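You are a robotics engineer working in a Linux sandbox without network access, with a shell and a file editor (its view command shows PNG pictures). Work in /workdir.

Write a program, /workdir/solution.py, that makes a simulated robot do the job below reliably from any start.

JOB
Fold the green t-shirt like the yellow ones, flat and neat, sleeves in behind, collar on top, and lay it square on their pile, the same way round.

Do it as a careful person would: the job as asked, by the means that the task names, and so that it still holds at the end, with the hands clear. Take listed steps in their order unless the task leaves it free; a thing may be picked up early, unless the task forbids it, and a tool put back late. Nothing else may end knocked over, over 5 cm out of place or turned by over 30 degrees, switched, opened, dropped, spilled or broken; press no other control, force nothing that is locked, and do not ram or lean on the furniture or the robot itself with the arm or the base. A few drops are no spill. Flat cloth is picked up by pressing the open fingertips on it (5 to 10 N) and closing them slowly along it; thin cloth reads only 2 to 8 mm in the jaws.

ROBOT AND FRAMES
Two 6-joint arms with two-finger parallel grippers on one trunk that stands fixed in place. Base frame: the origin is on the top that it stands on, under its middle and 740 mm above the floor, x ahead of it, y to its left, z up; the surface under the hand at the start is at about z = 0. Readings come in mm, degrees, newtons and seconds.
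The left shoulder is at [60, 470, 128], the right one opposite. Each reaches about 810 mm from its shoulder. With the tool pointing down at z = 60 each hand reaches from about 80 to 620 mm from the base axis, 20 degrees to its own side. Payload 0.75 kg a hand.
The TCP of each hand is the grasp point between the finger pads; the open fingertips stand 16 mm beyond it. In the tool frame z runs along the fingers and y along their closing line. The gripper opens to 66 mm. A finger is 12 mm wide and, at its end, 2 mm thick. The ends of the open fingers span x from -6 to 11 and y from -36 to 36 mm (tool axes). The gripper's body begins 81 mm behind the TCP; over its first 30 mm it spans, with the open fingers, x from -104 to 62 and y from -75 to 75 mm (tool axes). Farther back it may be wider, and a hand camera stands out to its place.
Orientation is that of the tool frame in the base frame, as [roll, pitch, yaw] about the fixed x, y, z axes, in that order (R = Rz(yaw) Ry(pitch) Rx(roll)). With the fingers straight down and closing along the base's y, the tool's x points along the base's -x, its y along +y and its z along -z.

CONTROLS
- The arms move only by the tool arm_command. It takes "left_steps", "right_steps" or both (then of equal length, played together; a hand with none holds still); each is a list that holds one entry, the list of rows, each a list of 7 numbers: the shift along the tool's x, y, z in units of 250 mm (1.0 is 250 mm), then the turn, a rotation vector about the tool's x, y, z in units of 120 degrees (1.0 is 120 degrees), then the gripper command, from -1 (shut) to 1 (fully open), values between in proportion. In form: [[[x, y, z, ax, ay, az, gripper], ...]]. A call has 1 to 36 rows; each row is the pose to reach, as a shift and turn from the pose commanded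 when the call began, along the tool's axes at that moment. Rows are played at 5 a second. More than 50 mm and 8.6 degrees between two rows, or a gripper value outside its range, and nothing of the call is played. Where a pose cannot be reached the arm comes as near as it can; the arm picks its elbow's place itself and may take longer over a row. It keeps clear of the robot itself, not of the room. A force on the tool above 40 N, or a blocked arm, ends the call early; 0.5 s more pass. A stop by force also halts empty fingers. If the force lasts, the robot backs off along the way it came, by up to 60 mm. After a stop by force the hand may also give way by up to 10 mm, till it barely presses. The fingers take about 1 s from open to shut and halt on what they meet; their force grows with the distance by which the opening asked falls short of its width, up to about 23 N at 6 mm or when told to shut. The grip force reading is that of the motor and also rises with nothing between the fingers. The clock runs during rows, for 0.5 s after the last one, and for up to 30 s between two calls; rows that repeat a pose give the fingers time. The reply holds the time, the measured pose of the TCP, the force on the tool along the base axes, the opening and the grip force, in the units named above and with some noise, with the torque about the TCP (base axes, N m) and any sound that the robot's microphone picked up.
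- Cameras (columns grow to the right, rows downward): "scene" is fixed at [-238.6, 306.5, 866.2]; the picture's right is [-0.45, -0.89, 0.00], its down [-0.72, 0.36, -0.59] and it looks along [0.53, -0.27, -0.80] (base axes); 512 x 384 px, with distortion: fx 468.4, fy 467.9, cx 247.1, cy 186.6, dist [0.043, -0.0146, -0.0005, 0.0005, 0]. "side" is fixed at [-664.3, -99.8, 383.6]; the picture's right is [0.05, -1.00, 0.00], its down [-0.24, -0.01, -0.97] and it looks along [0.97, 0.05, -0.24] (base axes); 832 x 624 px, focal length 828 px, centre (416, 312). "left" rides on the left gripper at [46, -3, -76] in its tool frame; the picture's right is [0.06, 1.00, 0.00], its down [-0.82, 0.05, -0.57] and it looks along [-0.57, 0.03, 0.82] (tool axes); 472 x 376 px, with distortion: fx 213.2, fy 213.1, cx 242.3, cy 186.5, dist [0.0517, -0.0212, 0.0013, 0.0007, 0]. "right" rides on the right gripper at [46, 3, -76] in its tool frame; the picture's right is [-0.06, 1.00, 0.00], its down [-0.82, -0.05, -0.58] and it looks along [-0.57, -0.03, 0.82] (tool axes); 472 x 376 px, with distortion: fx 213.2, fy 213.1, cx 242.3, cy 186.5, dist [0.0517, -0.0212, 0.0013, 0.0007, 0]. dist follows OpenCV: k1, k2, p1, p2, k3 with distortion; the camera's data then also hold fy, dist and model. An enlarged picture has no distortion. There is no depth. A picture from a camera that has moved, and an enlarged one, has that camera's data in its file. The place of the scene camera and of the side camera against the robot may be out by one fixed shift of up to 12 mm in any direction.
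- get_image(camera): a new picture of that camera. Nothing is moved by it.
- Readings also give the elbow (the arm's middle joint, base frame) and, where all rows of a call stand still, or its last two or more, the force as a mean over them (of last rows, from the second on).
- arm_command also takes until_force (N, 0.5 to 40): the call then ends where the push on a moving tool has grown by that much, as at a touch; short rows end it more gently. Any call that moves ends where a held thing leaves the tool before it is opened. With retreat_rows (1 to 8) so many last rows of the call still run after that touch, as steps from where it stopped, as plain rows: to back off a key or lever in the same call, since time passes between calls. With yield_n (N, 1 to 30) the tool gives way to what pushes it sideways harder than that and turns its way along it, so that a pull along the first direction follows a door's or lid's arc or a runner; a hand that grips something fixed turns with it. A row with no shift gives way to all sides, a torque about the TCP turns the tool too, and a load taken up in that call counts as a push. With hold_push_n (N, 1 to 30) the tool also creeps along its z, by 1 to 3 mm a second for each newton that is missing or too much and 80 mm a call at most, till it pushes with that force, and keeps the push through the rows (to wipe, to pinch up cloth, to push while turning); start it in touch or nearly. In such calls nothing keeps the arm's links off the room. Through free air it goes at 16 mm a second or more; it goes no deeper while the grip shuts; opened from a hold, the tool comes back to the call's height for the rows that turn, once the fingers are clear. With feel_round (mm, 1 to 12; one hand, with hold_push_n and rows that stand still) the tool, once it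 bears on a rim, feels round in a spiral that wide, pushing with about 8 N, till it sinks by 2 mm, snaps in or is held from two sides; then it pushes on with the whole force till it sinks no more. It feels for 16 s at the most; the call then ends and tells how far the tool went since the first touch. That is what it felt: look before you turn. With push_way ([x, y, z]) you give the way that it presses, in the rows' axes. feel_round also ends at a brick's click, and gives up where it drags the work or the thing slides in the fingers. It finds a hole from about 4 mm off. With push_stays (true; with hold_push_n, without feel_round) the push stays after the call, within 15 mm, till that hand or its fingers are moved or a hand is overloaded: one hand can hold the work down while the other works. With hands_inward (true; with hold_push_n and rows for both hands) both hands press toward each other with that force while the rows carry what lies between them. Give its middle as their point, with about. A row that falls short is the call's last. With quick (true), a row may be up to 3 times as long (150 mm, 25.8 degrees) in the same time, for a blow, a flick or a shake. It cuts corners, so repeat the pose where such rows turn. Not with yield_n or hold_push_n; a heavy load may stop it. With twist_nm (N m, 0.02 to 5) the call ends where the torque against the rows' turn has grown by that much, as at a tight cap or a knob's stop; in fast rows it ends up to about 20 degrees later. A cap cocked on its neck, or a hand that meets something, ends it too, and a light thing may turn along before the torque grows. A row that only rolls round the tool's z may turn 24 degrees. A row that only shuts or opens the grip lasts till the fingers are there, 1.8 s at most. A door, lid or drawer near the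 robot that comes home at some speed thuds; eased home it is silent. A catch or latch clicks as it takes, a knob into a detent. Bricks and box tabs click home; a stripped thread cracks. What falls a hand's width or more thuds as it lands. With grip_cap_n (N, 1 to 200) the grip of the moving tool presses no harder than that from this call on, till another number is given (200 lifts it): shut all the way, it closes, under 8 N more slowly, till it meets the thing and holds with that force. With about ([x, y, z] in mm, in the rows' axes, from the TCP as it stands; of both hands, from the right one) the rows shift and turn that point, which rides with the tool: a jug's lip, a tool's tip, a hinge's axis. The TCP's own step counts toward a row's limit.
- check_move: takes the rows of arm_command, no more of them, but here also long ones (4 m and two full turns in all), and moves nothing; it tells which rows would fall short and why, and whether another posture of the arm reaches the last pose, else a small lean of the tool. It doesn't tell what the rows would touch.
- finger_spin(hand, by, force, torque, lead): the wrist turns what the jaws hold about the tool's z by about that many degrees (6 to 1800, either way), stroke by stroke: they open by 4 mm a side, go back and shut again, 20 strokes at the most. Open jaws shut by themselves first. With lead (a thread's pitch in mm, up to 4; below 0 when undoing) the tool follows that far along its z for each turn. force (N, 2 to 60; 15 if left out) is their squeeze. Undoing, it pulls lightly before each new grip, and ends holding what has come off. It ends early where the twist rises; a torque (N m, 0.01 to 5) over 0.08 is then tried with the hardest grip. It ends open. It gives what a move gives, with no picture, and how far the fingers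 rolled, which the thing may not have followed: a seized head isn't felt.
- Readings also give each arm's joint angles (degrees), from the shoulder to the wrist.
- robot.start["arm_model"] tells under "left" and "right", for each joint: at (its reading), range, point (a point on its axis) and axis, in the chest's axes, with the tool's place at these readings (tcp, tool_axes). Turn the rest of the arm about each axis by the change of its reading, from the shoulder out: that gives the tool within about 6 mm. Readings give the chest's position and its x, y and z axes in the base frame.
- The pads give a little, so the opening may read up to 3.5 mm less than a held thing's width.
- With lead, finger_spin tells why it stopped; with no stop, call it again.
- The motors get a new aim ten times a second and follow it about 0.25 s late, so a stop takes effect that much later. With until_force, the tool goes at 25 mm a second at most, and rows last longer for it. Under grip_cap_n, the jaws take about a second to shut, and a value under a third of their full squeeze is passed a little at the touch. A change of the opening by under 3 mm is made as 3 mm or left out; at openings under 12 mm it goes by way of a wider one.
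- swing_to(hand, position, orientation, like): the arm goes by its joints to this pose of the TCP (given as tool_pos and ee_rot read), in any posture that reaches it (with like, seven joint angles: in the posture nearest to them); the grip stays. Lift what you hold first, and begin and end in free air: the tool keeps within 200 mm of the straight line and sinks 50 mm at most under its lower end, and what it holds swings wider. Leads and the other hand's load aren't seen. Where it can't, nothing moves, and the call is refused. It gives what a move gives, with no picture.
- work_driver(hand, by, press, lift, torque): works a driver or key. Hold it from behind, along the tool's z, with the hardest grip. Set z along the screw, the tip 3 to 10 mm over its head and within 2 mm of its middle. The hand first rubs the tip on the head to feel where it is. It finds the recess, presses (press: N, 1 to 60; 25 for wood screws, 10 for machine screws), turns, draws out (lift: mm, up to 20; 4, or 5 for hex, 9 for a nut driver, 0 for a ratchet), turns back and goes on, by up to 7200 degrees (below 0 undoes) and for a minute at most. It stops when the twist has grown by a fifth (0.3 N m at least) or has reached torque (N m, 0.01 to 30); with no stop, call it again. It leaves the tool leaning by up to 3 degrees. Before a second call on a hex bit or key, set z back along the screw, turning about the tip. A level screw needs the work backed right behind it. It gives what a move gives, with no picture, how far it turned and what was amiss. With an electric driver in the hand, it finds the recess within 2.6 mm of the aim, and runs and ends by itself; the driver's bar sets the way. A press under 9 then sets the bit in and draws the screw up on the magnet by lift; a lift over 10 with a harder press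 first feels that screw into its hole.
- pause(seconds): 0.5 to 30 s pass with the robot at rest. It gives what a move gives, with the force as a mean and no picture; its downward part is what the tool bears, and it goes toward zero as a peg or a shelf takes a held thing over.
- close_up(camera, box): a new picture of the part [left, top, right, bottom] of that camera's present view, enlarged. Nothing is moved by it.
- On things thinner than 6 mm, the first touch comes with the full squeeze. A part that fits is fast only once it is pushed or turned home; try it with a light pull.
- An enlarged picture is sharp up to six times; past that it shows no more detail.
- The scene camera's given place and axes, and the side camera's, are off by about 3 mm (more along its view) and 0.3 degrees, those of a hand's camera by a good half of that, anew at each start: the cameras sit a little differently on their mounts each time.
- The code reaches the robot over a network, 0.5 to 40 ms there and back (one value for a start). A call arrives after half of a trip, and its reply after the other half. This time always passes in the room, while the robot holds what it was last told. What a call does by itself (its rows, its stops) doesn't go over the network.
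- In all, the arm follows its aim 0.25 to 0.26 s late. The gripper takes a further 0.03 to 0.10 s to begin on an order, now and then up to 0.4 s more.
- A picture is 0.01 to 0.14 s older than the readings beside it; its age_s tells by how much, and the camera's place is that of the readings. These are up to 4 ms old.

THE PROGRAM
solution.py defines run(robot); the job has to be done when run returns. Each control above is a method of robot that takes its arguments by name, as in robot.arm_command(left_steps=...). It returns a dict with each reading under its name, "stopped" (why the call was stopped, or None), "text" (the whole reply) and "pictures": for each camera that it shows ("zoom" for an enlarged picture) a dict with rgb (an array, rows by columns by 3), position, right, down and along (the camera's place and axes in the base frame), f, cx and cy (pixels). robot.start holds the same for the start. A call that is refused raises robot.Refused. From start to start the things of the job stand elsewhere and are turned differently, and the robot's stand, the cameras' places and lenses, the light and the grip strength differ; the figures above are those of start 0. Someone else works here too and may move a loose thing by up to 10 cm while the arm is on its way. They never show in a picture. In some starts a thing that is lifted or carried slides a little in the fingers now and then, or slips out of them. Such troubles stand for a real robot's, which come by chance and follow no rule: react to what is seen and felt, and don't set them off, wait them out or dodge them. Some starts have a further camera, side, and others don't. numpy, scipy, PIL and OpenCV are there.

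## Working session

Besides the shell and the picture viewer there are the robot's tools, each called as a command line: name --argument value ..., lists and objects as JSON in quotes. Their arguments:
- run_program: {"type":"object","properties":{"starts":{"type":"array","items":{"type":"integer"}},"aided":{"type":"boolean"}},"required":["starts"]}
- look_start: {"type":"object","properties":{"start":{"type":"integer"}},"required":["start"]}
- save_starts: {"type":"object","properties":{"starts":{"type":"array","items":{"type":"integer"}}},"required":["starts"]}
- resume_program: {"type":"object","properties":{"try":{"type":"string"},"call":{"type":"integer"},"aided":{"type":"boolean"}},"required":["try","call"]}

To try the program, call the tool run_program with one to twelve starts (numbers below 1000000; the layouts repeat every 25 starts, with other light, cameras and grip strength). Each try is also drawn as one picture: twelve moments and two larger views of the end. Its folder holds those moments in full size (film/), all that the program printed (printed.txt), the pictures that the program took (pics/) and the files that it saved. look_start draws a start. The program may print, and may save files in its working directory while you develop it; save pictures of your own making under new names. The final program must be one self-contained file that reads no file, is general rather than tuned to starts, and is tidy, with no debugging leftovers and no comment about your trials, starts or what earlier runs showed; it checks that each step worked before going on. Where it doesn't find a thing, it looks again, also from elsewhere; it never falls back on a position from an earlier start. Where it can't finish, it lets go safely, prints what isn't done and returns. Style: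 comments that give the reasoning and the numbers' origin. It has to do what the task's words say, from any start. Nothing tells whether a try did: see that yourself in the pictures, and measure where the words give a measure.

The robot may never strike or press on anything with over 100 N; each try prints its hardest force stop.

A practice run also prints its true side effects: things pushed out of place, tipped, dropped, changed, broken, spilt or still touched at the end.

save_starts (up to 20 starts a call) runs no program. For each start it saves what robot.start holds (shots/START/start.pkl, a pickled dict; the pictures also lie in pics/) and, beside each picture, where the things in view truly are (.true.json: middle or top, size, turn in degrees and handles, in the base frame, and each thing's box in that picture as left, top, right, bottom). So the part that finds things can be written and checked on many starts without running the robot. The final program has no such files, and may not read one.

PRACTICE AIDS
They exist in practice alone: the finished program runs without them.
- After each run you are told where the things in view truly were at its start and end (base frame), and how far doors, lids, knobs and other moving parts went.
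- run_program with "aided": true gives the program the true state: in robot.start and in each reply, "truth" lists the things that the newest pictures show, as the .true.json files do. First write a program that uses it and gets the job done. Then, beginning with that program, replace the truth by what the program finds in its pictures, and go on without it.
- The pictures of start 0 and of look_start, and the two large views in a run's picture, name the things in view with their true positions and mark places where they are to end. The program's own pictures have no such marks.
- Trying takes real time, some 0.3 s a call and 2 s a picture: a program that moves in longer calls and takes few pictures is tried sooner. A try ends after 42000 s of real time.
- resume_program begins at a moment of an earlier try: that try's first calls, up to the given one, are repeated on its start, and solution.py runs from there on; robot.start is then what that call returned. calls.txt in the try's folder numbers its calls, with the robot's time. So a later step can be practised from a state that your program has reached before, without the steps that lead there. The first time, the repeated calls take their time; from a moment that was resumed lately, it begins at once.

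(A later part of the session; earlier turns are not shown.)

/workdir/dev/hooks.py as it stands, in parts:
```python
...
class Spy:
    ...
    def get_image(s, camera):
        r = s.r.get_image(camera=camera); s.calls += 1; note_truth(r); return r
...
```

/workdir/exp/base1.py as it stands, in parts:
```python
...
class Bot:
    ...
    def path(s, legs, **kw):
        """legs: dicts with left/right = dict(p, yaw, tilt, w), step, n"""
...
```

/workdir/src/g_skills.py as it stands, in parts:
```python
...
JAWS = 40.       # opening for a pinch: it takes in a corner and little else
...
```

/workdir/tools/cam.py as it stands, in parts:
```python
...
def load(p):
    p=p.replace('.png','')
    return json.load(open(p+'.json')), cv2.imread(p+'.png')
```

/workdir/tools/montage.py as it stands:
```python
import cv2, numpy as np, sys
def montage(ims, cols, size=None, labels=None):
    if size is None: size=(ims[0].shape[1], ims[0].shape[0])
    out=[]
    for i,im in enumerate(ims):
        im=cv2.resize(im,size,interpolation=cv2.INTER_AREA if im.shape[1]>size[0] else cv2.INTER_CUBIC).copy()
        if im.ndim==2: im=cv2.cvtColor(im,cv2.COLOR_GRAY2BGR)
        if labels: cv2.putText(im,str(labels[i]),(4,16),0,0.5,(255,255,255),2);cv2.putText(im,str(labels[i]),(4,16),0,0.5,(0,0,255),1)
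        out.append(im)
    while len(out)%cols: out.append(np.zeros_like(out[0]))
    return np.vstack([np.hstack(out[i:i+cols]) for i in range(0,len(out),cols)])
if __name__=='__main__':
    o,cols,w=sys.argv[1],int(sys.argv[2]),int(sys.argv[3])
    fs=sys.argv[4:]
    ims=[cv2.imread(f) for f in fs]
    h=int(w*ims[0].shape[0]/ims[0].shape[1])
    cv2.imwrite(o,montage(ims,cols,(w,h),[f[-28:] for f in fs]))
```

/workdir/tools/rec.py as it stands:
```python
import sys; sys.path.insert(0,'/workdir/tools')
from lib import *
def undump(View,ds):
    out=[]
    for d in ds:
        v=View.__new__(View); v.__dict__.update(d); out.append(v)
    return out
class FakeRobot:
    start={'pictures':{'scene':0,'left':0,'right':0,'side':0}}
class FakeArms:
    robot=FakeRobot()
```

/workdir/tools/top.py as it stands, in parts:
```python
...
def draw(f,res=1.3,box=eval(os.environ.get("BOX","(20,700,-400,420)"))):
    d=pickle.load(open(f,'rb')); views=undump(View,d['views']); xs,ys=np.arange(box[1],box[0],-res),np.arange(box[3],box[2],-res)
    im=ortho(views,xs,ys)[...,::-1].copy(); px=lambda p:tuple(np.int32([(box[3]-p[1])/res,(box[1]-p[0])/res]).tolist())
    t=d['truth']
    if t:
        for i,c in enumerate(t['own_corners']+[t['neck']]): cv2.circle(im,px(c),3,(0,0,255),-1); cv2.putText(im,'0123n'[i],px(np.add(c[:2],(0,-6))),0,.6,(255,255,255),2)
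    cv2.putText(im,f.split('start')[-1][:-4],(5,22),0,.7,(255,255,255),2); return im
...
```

View /workdir/view/sheet.jpg

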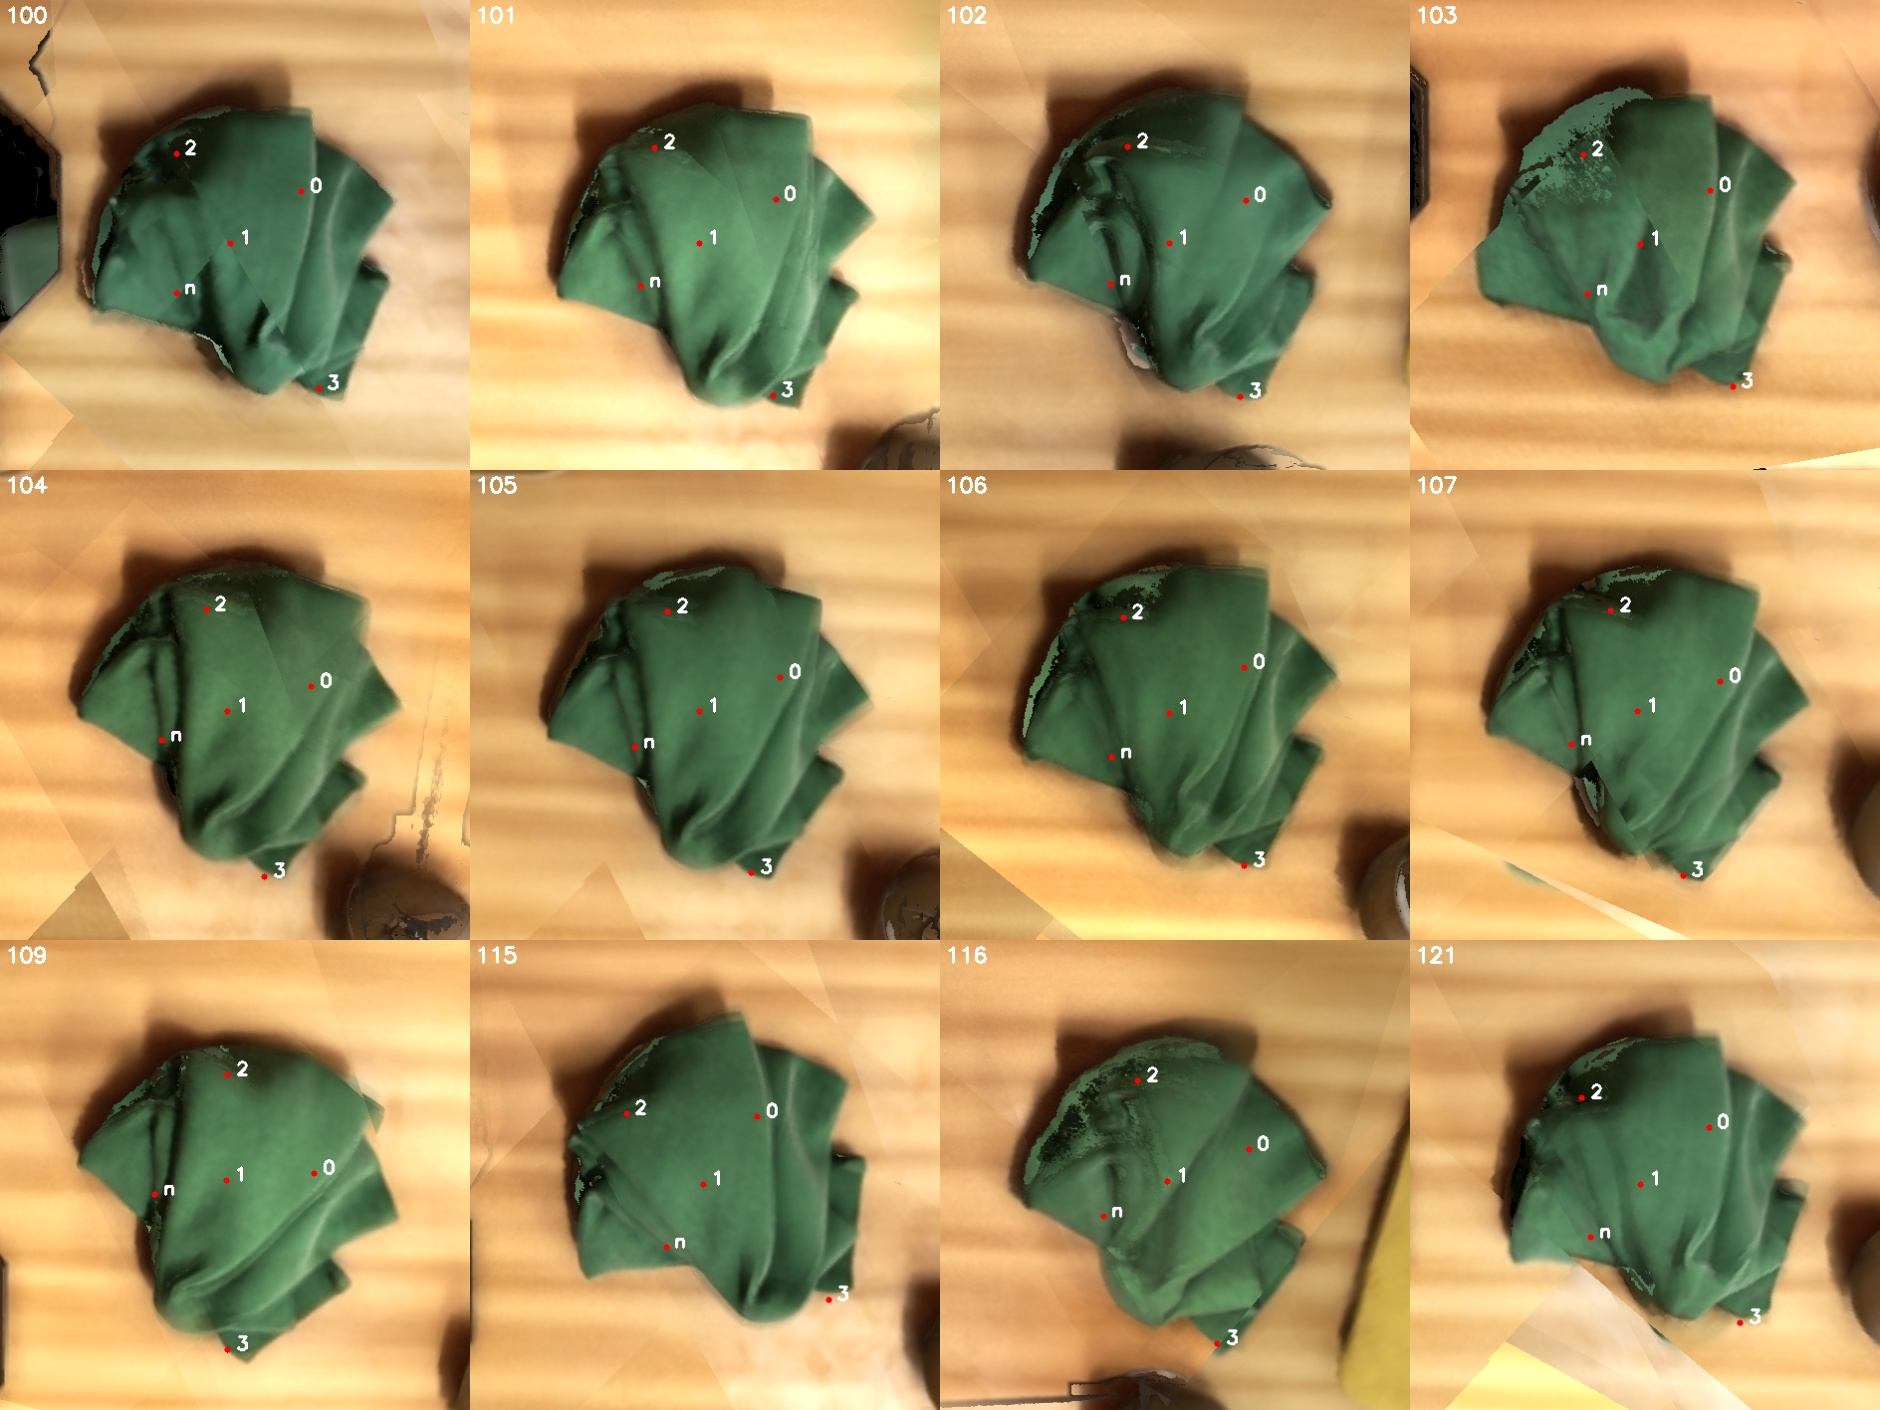

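```bash
cd /workdir; cat > /tmp/h.py <<'EOF'
import sys,re; sys.path.insert(0,'/workdir/tools')
from top import *
ims=[]
for d in sorted(glob.glob('runs/009_start*')):
    for f in sorted(glob.glob(d+'/d*_pinch.pkl')):
        D=pickle.load(open(f,'rb')); P=D['poses']
        if P['left']['tip'][2]>150 and P['left']['opening']==0:
            c=D['truth']['own_corners']; ims.append(draw(f,.9,(110,510,-130,290))); print(f,[v['camera'] for v in D['views']],np.round(P['right']['tip']))
cv2.imwrite('view/sheet.jpg',montage(ims,5,(380,362)))
EOF
python3 /tmp/h.py
```

```text
runs/009_start100/d014_pinch.pkl ['right', 'right'] [363.  85.  38.]
runs/009_start101/d013_pinch.pkl ['right'] [ 380. -240.  350.]
runs/009_start101/d028_pinch.pkl ['right', 'right'] [364.  41.  33.]
runs/009_start102/d014_pinch.pkl ['right', 'right'] [324.  33.  34.]
runs/009_start102/d051_pinch.pkl ['scene', 'right', 'right'] [ 380. -240.  350.]
runs/009_start103/d014_pinch.pkl ['right', 'right'] [273. 109.  34.]
runs/009_start103/d035_pinch.pkl ['right', 'right'] [202.  -4.  35.]
runs/009_start104/d026_pinch.pkl ['right', 'right'] [311.  93.  35.]
runs/009_start104/d042_pinch.pkl ['right', 'right'] [359.  12.  36.]
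runs/009_start105/d026_pinch.pkl ['right', 'right'] [319.  66.  31.]
runs/009_start106/d014_pinch.pkl ['right', 'right'] [330.  21.  35.]
runs/009_start107/d014_pinch.pkl ['scene', 'right', 'right'] [ 380. -240.  350.]
runs/009_start107/d029_pinch.pkl ['right', 'right'] [309.  45.  30.]
runs/009_start109/d014_pinch.pkl ['right', 'right'] [232. -25.  37.]
runs/009_start115/d014_pinch.pkl ['right', 'right'] [373.  -2.  36.]
runs/009_start115/d043_pinch.pkl ['right', 'right'] [315.  86.  35.]
runs/009_start116/d014_pinch.pkl ['right', 'right'] [297.  15.  39.]
runs/009_start121/d014_pinch.pkl ['right', 'right'] [378.  37.  34.]
runs/009_start121/d043_pinch.pkl ['right', 'right'] [311.  60.  34.]
```

View /workdir/view/sheet.jpg

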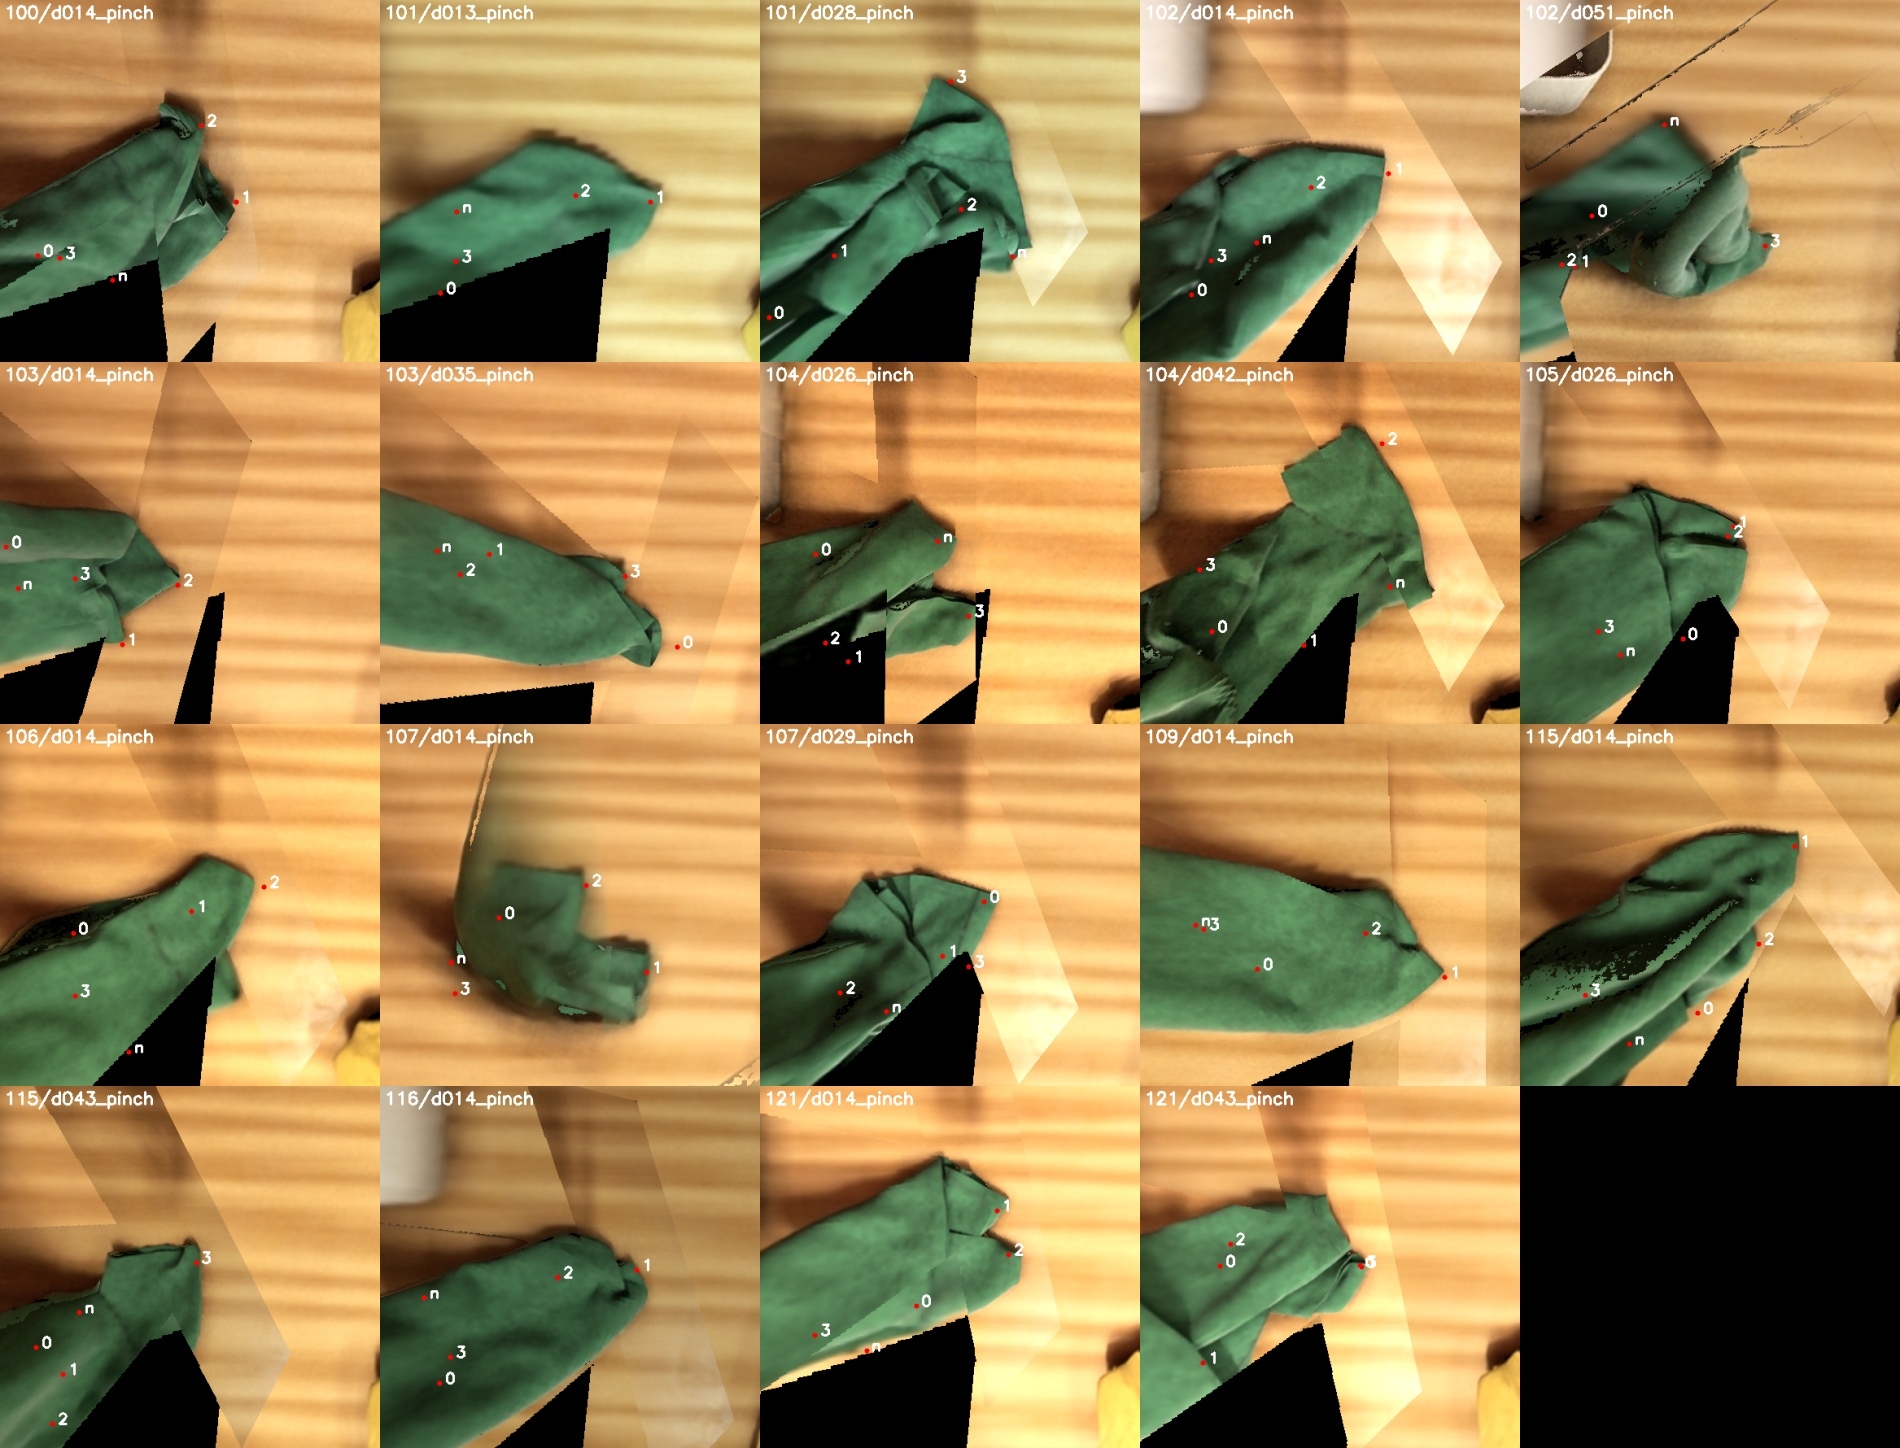

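```bash
cd /workdir
cat > solution.py <<'EOF'
import time
def run(robot):
    t = time.time()
    for _ in range(12): robot.get_image(camera='scene')
    print('from', round(t) % 10000, 'to', round(time.time()) % 10000)
EOF
```

```text
(no output)
```

run_program --starts '[100]' --aided true

```text
start 100: the program ran to its end; ended at 0 s after 12 calls; force stops 0; side effects: none; picture: runs/010_start100/film.png
truly, at the start (base frame, mm): green t-shirt middle [41.0, 243.0, 22.0], its own corners (two of the hem, then the upper outer ends) [[71.0, 196.0, 3.0], [35.0, 246.0, 2.0], [98.0, 284.0, 1.0], [-67.0, 184.0, 2.0]], the middle of its top edge [0.0, 284.0, 2.0], 22% lying open; shallow washing basket middle [400.0, 520.0, 35.0], turned -90.0 degrees; folded yellow t-shirt middle [108.0, -197.0, 31.0], turned -91.0 degrees; folded yellow t-shirt middle [106.0, -195.0, 10.0], turned -94.0 degrees
truly, at the end (base frame, mm): green t-shirt middle [41.0, 243.0, 22.0], its own corners (two of the hem, then the upper outer ends) [[71.0, 196.0, 3.0], [35.0, 246.0, 2.0], [98.0, 284.0, 1.0], [-67.0, 184.0, 2.0]], the middle of its top edge [0.0, 284.0, 2.0], 22% lying open; shallow washing basket middle [400.0, 520.0, 35.0], turned -90.0 degrees; folded yellow t-shirt middle [108.0, -197.0, 31.0], turned -91.0 degrees; folded yellow t-shirt middle [106.0, -195.0, 10.0], turned -94.0 degrees
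from 1660 to 1675
```

run_program --starts '[101]' --aided true

```text
start 101: the program ran to its end; ended at 1 s after 12 calls; force stops 0; side effects: none; picture: runs/011_start101/film.png
truly, at the start (base frame, mm): green t-shirt middle [191.0, 145.0, 22.0], its own corners (two of the hem, then the upper outer ends) [[216.0, 95.0, 3.0], [185.0, 149.0, 2.0], [252.0, 180.0, 1.0], [78.0, 97.0, 2.0]], the middle of its top edge [155.0, 190.0, 2.0], 22% lying open; shallow washing basket middle [500.0, 470.0, 35.0], turned -90.0 degrees; folded yellow t-shirt middle [128.0, -239.0, 31.0], turned -63.0 degrees
truly, at the end (base frame, mm): green t-shirt middle [191.0, 145.0, 22.0], its own corners (two of the hem, then the upper outer ends) [[216.0, 95.0, 3.0], [185.0, 149.0, 2.0], [252.0, 180.0, 1.0], [78.0, 97.0, 2.0]], the middle of its top edge [155.0, 190.0, 2.0], 22% lying open; shallow washing basket middle [500.0, 470.0, 35.0], turned -90.0 degrees; folded yellow t-shirt middle [128.0, -239.0, 31.0], turned -63.0 degrees
from 1748 to 1763
```

```bash
cd /workdir; ls; wc -l src/*.py dev/*.py tools/*.py; ls runs
```

```text
dev
exp
pics
runs
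shots
solution.py
src
start0
tools
view
   49 src/a_head.py
   73 src/b_kin.py
  135 src/c_arms.py
  161 src/d_view.py
  169 src/e_see.py
   77 src/f_room.py
  172 src/g_skills.py
   73 src/h_shirt.py
  309 src/i_job.py
   24 dev/aided1.py
   89 dev/hooks.py
    9 dev/var1.py
   77 tools/ba.py
    5 tools/build.py
   31 tools/cam.py
    3 tools/colours.py
   30 tools/dry.py
    4 tools/lib.py
   17 tools/montage.py
   16 tools/nips.py
   13 tools/pick.py
   30 tools/places.py
   11 tools/rec.py
   47 tools/sfm.py
   11 tools/sheet.py
   13 tools/shots.py
  135 tools/sim.py
   21 tools/top.py
    7 tools/truth.py
 1811 total
002_start1
004_start1
005_start0
005_start1
005_start19
005_start2
005_start5
005_start8
006_start12
006_start14
006_start15
006_start18
006_start19
006_start21
006_start22
006_start23
006_start25
006_start5
006_start8
006_start9
007_start0
008_start10
008_start11
008_start13
008_start16
008_start17
008_start20
008_start24
008_start27
008_start3
008_start4
008_start6
008_start7
009_start100
009_start101
009_start102
009_start103
009_start104
009_start105
009_start106
009_start107
009_start109
009_start115
009_start116
009_start121
010_start100
011_start101
```

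```bash
cd /workdir; cat src/a_head.py src/b_kin.py src/c_arms.py
```

```text
"""Fold the green t-shirt like the yellow ones and lay it on their pile.

Units: mm, degrees, base frame.
"""
import contextlib
import itertools

import cv2
import numpy as np
from scipy import ndimage, optimize, special
from scipy.spatial.transform import Rotation as Rot

HANDS = ('left', 'right')
SIDE = {'left': 1, 'right': -1}


class Setback(Exception):
    """A step did not work; the shirt has to be looked at anew."""


class Blocked(Setback):
    """A move was not begun, because it is out of reach or its way is not free."""


def unit(degrees):
    return np.array([np.cos(np.radians(degrees)), np.sin(np.radians(degrees))])


def heading(v):
    return float(np.degrees(np.arctan2(v[1], v[0])))


def wrap(degrees, period=360):
    return (degrees + period / 2) % period - period / 2


def norm(v):
    return np.linalg.norm(v, axis=-1)


def at(xy, z):
    return np.array([xy[0], xy[1], z], float)


def placed(points, origin, turn):
    """Plane points, turned about zero and then shifted to origin."""
    c, s = unit(turn)
    return np.asarray(points, float) @ np.array([[c, s], [-s, c]]) + origin


# ---------------------------------------------------------------- kinematics
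# Lengths and joint ranges are those of robot.start["arm_model"]. The upper arm is bent, so the
# line from shoulder to elbow leans 11.3 degrees more than the shoulder joint reads.
SHOULDER = {h: np.array([60., 470. * SIDE[h], 128.]) for h in HANDS}
UPPER_ARM, FOREARM, HAND, CRANK = 305.9, 300., 200., 11.3
# The elbow is kept 20 degrees short of straight, where the arm would crawl.
JOINT_MIN = np.array([-175, -104, 22, -175, -105, -175])
JOINT_MAX = np.array([175, 70, 178, 175, 126, 175])
OPEN, FINGERTIP = 66., 16.    # full opening; how far the fingertips stand beyond the TCP


def rot_y(degrees):
    c, s = unit(degrees)
    return np.array([[c, 0, s], [0, 1, 0], [-s, 0, c]])


def rot_z(degrees):
    c, s = unit(degrees)
    return np.array([[c, -s, 0], [s, c, 0], [0, 0, 1]])


def forward(hand, q):
    """TCP and tool axes (as columns) at the joint angles q."""
    base = rot_z(q[0])
    fore = base @ rot_y(q[1] + q[2])
    axes = fore @ rot_z(q[3]) @ rot_y(q[4]) @ rot_z(q[5])
    elbow = SHOULDER[hand] + UPPER_ARM * (base @ rot_y(q[1] + CRANK))[:, 2]
    return elbow + FOREARM * fore[:, 2] + HAND * axes[:, 2], axes


def inverse(hand, pos, axes):
    """Joint angles (elbow up) for a pose of the TCP, or None where it is out of reach."""
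    wrist = pos - HAND * axes[:, 2] - SHOULDER[hand]
    out = np.hypot(wrist[0], wrist[1])
    span = np.hypot(out, wrist[2])
    if not 60 < span < UPPER_ARM + FOREARM:
        return None
    at_shoulder = np.arccos((UPPER_ARM ** 2 + span ** 2 - FOREARM ** 2) / (2 * UPPER_ARM * span))
    at_elbow = np.arccos((UPPER_ARM ** 2 + FOREARM ** 2 - span ** 2) / (2 * UPPER_ARM * FOREARM))
    q0 = heading(wrist)
    q1 = np.degrees(np.arctan2(out, wrist[2]) - at_shoulder) - CRANK
    q2 = 180 - np.degrees(at_elbow) + CRANK
    rest = (rot_z(q0) @ rot_y(q1 + q2)).T @ axes
    q3 = wrap(heading(rest[:2, 2]), 180)
    rest = rot_z(q3).T @ rest
    return np.array([q0, q1, q2, q3, heading(rest[[2, 0], 2]), heading(rest[1, [1, 0]])])


def in_reach(q):
    """Whether these joint angles exist and keep 2 degrees off the stops."""
    return q is not None and min((q - JOINT_MIN).min(), (JOINT_MAX - q).min()) > 2


def joint_angles(hand, reading):
    """The six moving joints as forward() counts them; the left arm's rolls read mirrored."""
    q = np.array(reading[hand + '_joint angles'], float)[[0, 1, 3, 4, 5, 6]]
    q[[0, 3, 5]] *= -SIDE[hand]
    return q


def azimuth(hand, pos):
    return heading(np.subtract(pos[:2], SHOULDER[hand][:2]))


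def tool_axes(yaw, lean=0.):
    """Fingers down and closing across the heading yaw, then leant to point along that heading."""
    return rot_z(yaw) @ rot_y(180 - lean)


def turned(axes, rotvec_degrees):
    return Rot.from_rotvec(rotvec_degrees, degrees=True).as_matrix() @ axes


# -------------------------------------------------------------------- moving
class Pose:
    """Where a hand's fingertips are to be, its yaw and lean (see tool_axes), and its opening."""

    def __init__(self, tip, yaw, lean=0., opening=OPEN):
        self.tip, self.yaw, self.lean, self.opening = np.array(tip, float), yaw, lean, opening

    def but(self, **changes):
        return Pose(**{**vars(self), **changes})

    def moved(self, xy=(0, 0), z=0., **changes):
        return self.but(tip=self.tip + at(xy, z), **changes)

    def toward(self, other, part):
        return Pose(**{k: v + (vars(other)[k] - v) * part for k, v in vars(self).items()})


class Arms:
    """Moves the hands through poses of the base frame and keeps track of what was commanded."""

    def __init__(self, robot):
        self.robot, self.reading = robot, robot.start
        self.offsets, self.room = {h: np.zeros(6) for h in HANDS}, None
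        self.commanded = {h: self.read_pose(h) for h in HANDS}
        self.pose = {h: Pose(self.tip(h), heading(-self.commanded[h][1][:2, 0]), 0., self.width(h))
                     for h in HANDS}

    def read_pose(self, hand):
        return (np.array(self.reading[hand + '_tool_pos'], float),
                Rot.from_euler('xyz', self.reading[hand + '_ee_rot'], degrees=True).as_matrix())

    def tip(self, hand):
        """Where the fingertips truly are: the reading, corrected by the joints' offsets."""
        q = joint_angles(hand, self.reading)
        tcp, axes = forward(hand, q + self.offsets[hand])
        return self.read_pose(hand)[0] + tcp - forward(hand, q)[0] + FINGERTIP * axes[:, 2]

    def width(self, hand):
        return self.reading[hand + '_gripper_width']

    def holds(self, hand):
        """Empty jaws shut to 0.0; the thinnest pinch of cloth reads over a millimetre."""
        return self.pose[hand].opening == 0 and self.width(hand) > 0.6

    def body(self, hand):
        return body(hand, joint_angles(hand, self.reading) + self.offsets[hand])

    def clearance(self, bodies):
        gaps = [self.room.clearance(balls) for balls in bodies.values()] if self.room else []
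        return min([gap_between(*bodies.values())] + gaps)

    def joints_for(self, hand, pose, most_tilt=130):
        """Joint readings for a pose. High or far poses are reached by tilting the tool outward."""
        upright, across = tool_axes(pose.yaw, pose.lean), at(unit(azimuth(hand, pose.tip) - 90), 0)
        swing = turned(np.eye(3), 3 * across)
        axes = upright
        for _ in range(0, most_tilt + 1, 3):
            q = inverse(hand, pose.tip - FINGERTIP * axes[:, 2], axes)
            if q is not None and in_reach(q - self.offsets[hand]):
                return q - self.offsets[hand]
            axes = swing @ axes
        return None

    def gap(self, poses):
        """How far two hands in these poses keep off each other."""
        joints = {h: self.joints_for(h, p) for h, p in poses.items()}
        if any(q is None for q in joints.values()):
            return -np.inf
        return gap_between(*(body(h, q + self.offsets[h]) for h, q in joints.items()))

    def move(self, *legs, step=45.):
        """Go through the legs (hand -> Pose; 'step' -> mm a row) on straight lines, both hands at once."""
        hands = [h for h in HANDS if any(h in leg for leg in legs)]
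        if not hands:
            return
        now, aims = dict(self.pose), []
        for leg in legs:
            end = {h: leg.get(h, now[h]) for h in hands}
            count = max(max(norm(end[h].tip - now[h].tip) / leg.get('step', step),
                            np.hypot(end[h].yaw - now[h].yaw, end[h].lean - now[h].lean) / 7.5)
                        for h in hands)
            count = max(int(np.ceil(count)), 1)
            aims += [{h: now[h].toward(end[h], k / count) for h in hands} for k in range(1, count + 1)]
            now = end
        rows = self.rows_for(aims)
        for first in range(0, len(rows), 36):
            self.play(rows[first:first + 36])

    def rows_for(self, aims):
        """hand -> (TCP, axes, Pose) for each row, with rows added where a step would be too long."""
        rows, last = [], dict(self.commanded)
        bodies = {h: self.body(h) for h in HANDS}
        # A hand that is already too close to something may still move away from it.
        least = min(self.clearance(bodies) - 5, -5)
        for aim in aims:
            goal = {}
            for hand, pose in aim.items():
                q = self.joints_for(hand, pose)
                if q is None:
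                    raise Blocked(f'the {hand} hand cannot reach {pose.tip.round()}')
                goal[hand], bodies[hand] = forward(hand, q), body(hand, q + self.offsets[hand])
            if self.clearance(bodies) < least:
                raise Blocked('the way of a hand is not free')
            shift = {h: goal[h][0] - last[h][0] for h in aim}
            turn = {h: Rot.from_matrix(goal[h][1] @ last[h][1].T).as_rotvec(degrees=True) for h in aim}
            count = 1 + int(max(max(norm(shift[h]) / 49.5, norm(turn[h]) / 8.5) for h in aim))
            for part in np.arange(1, count + 1) / count:
                rows.append({h: (last[h][0] + part * shift[h], turned(last[h][1], part * turn[h]), aim[h])
                             for h in aim})
            last = goal
        return rows

    def play(self, rows):
        steps = {}
        for hand in rows[0]:
            origin, frame = self.commanded[hand]
            steps[hand + '_steps'] = [[
                [*map(float, frame.T @ (pos - origin) / 250),
                 *map(float, Rot.from_matrix(frame.T @ axes).as_rotvec(degrees=True) / 120),
                 float(np.clip(2 * pose.opening / OPEN - 1, -1, 1))]
                for pos, axes, pose in (row[hand] for row in rows)]]
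        self.reading = self.robot.arm_command(**steps)
        # Lag and friction leave a hand up to 30 mm off its aim; more than that is a row that fell short.
        short = ('out of reach' in self.reading['text']
                 or max(norm(self.read_pose(h)[0] - rows[-1][h][0]) for h in rows[0]) > 45)
        if not (self.reading['stopped'] or short):
            for hand, (pos, axes, pose) in rows[-1].items():
                self.commanded[hand], self.pose[hand] = (pos, axes), pose
            return
        reached = min(rows, key=lambda row: sum(norm(self.read_pose(h)[0] - row[h][0]) for h in row))
        for hand in reached:
            self.commanded[hand] = self.read_pose(hand)
            self.pose[hand] = reached[hand][2].but(tip=self.tip(hand))
        raise Setback(self.reading['stopped'] or 'a hand fell short of its aim')
```

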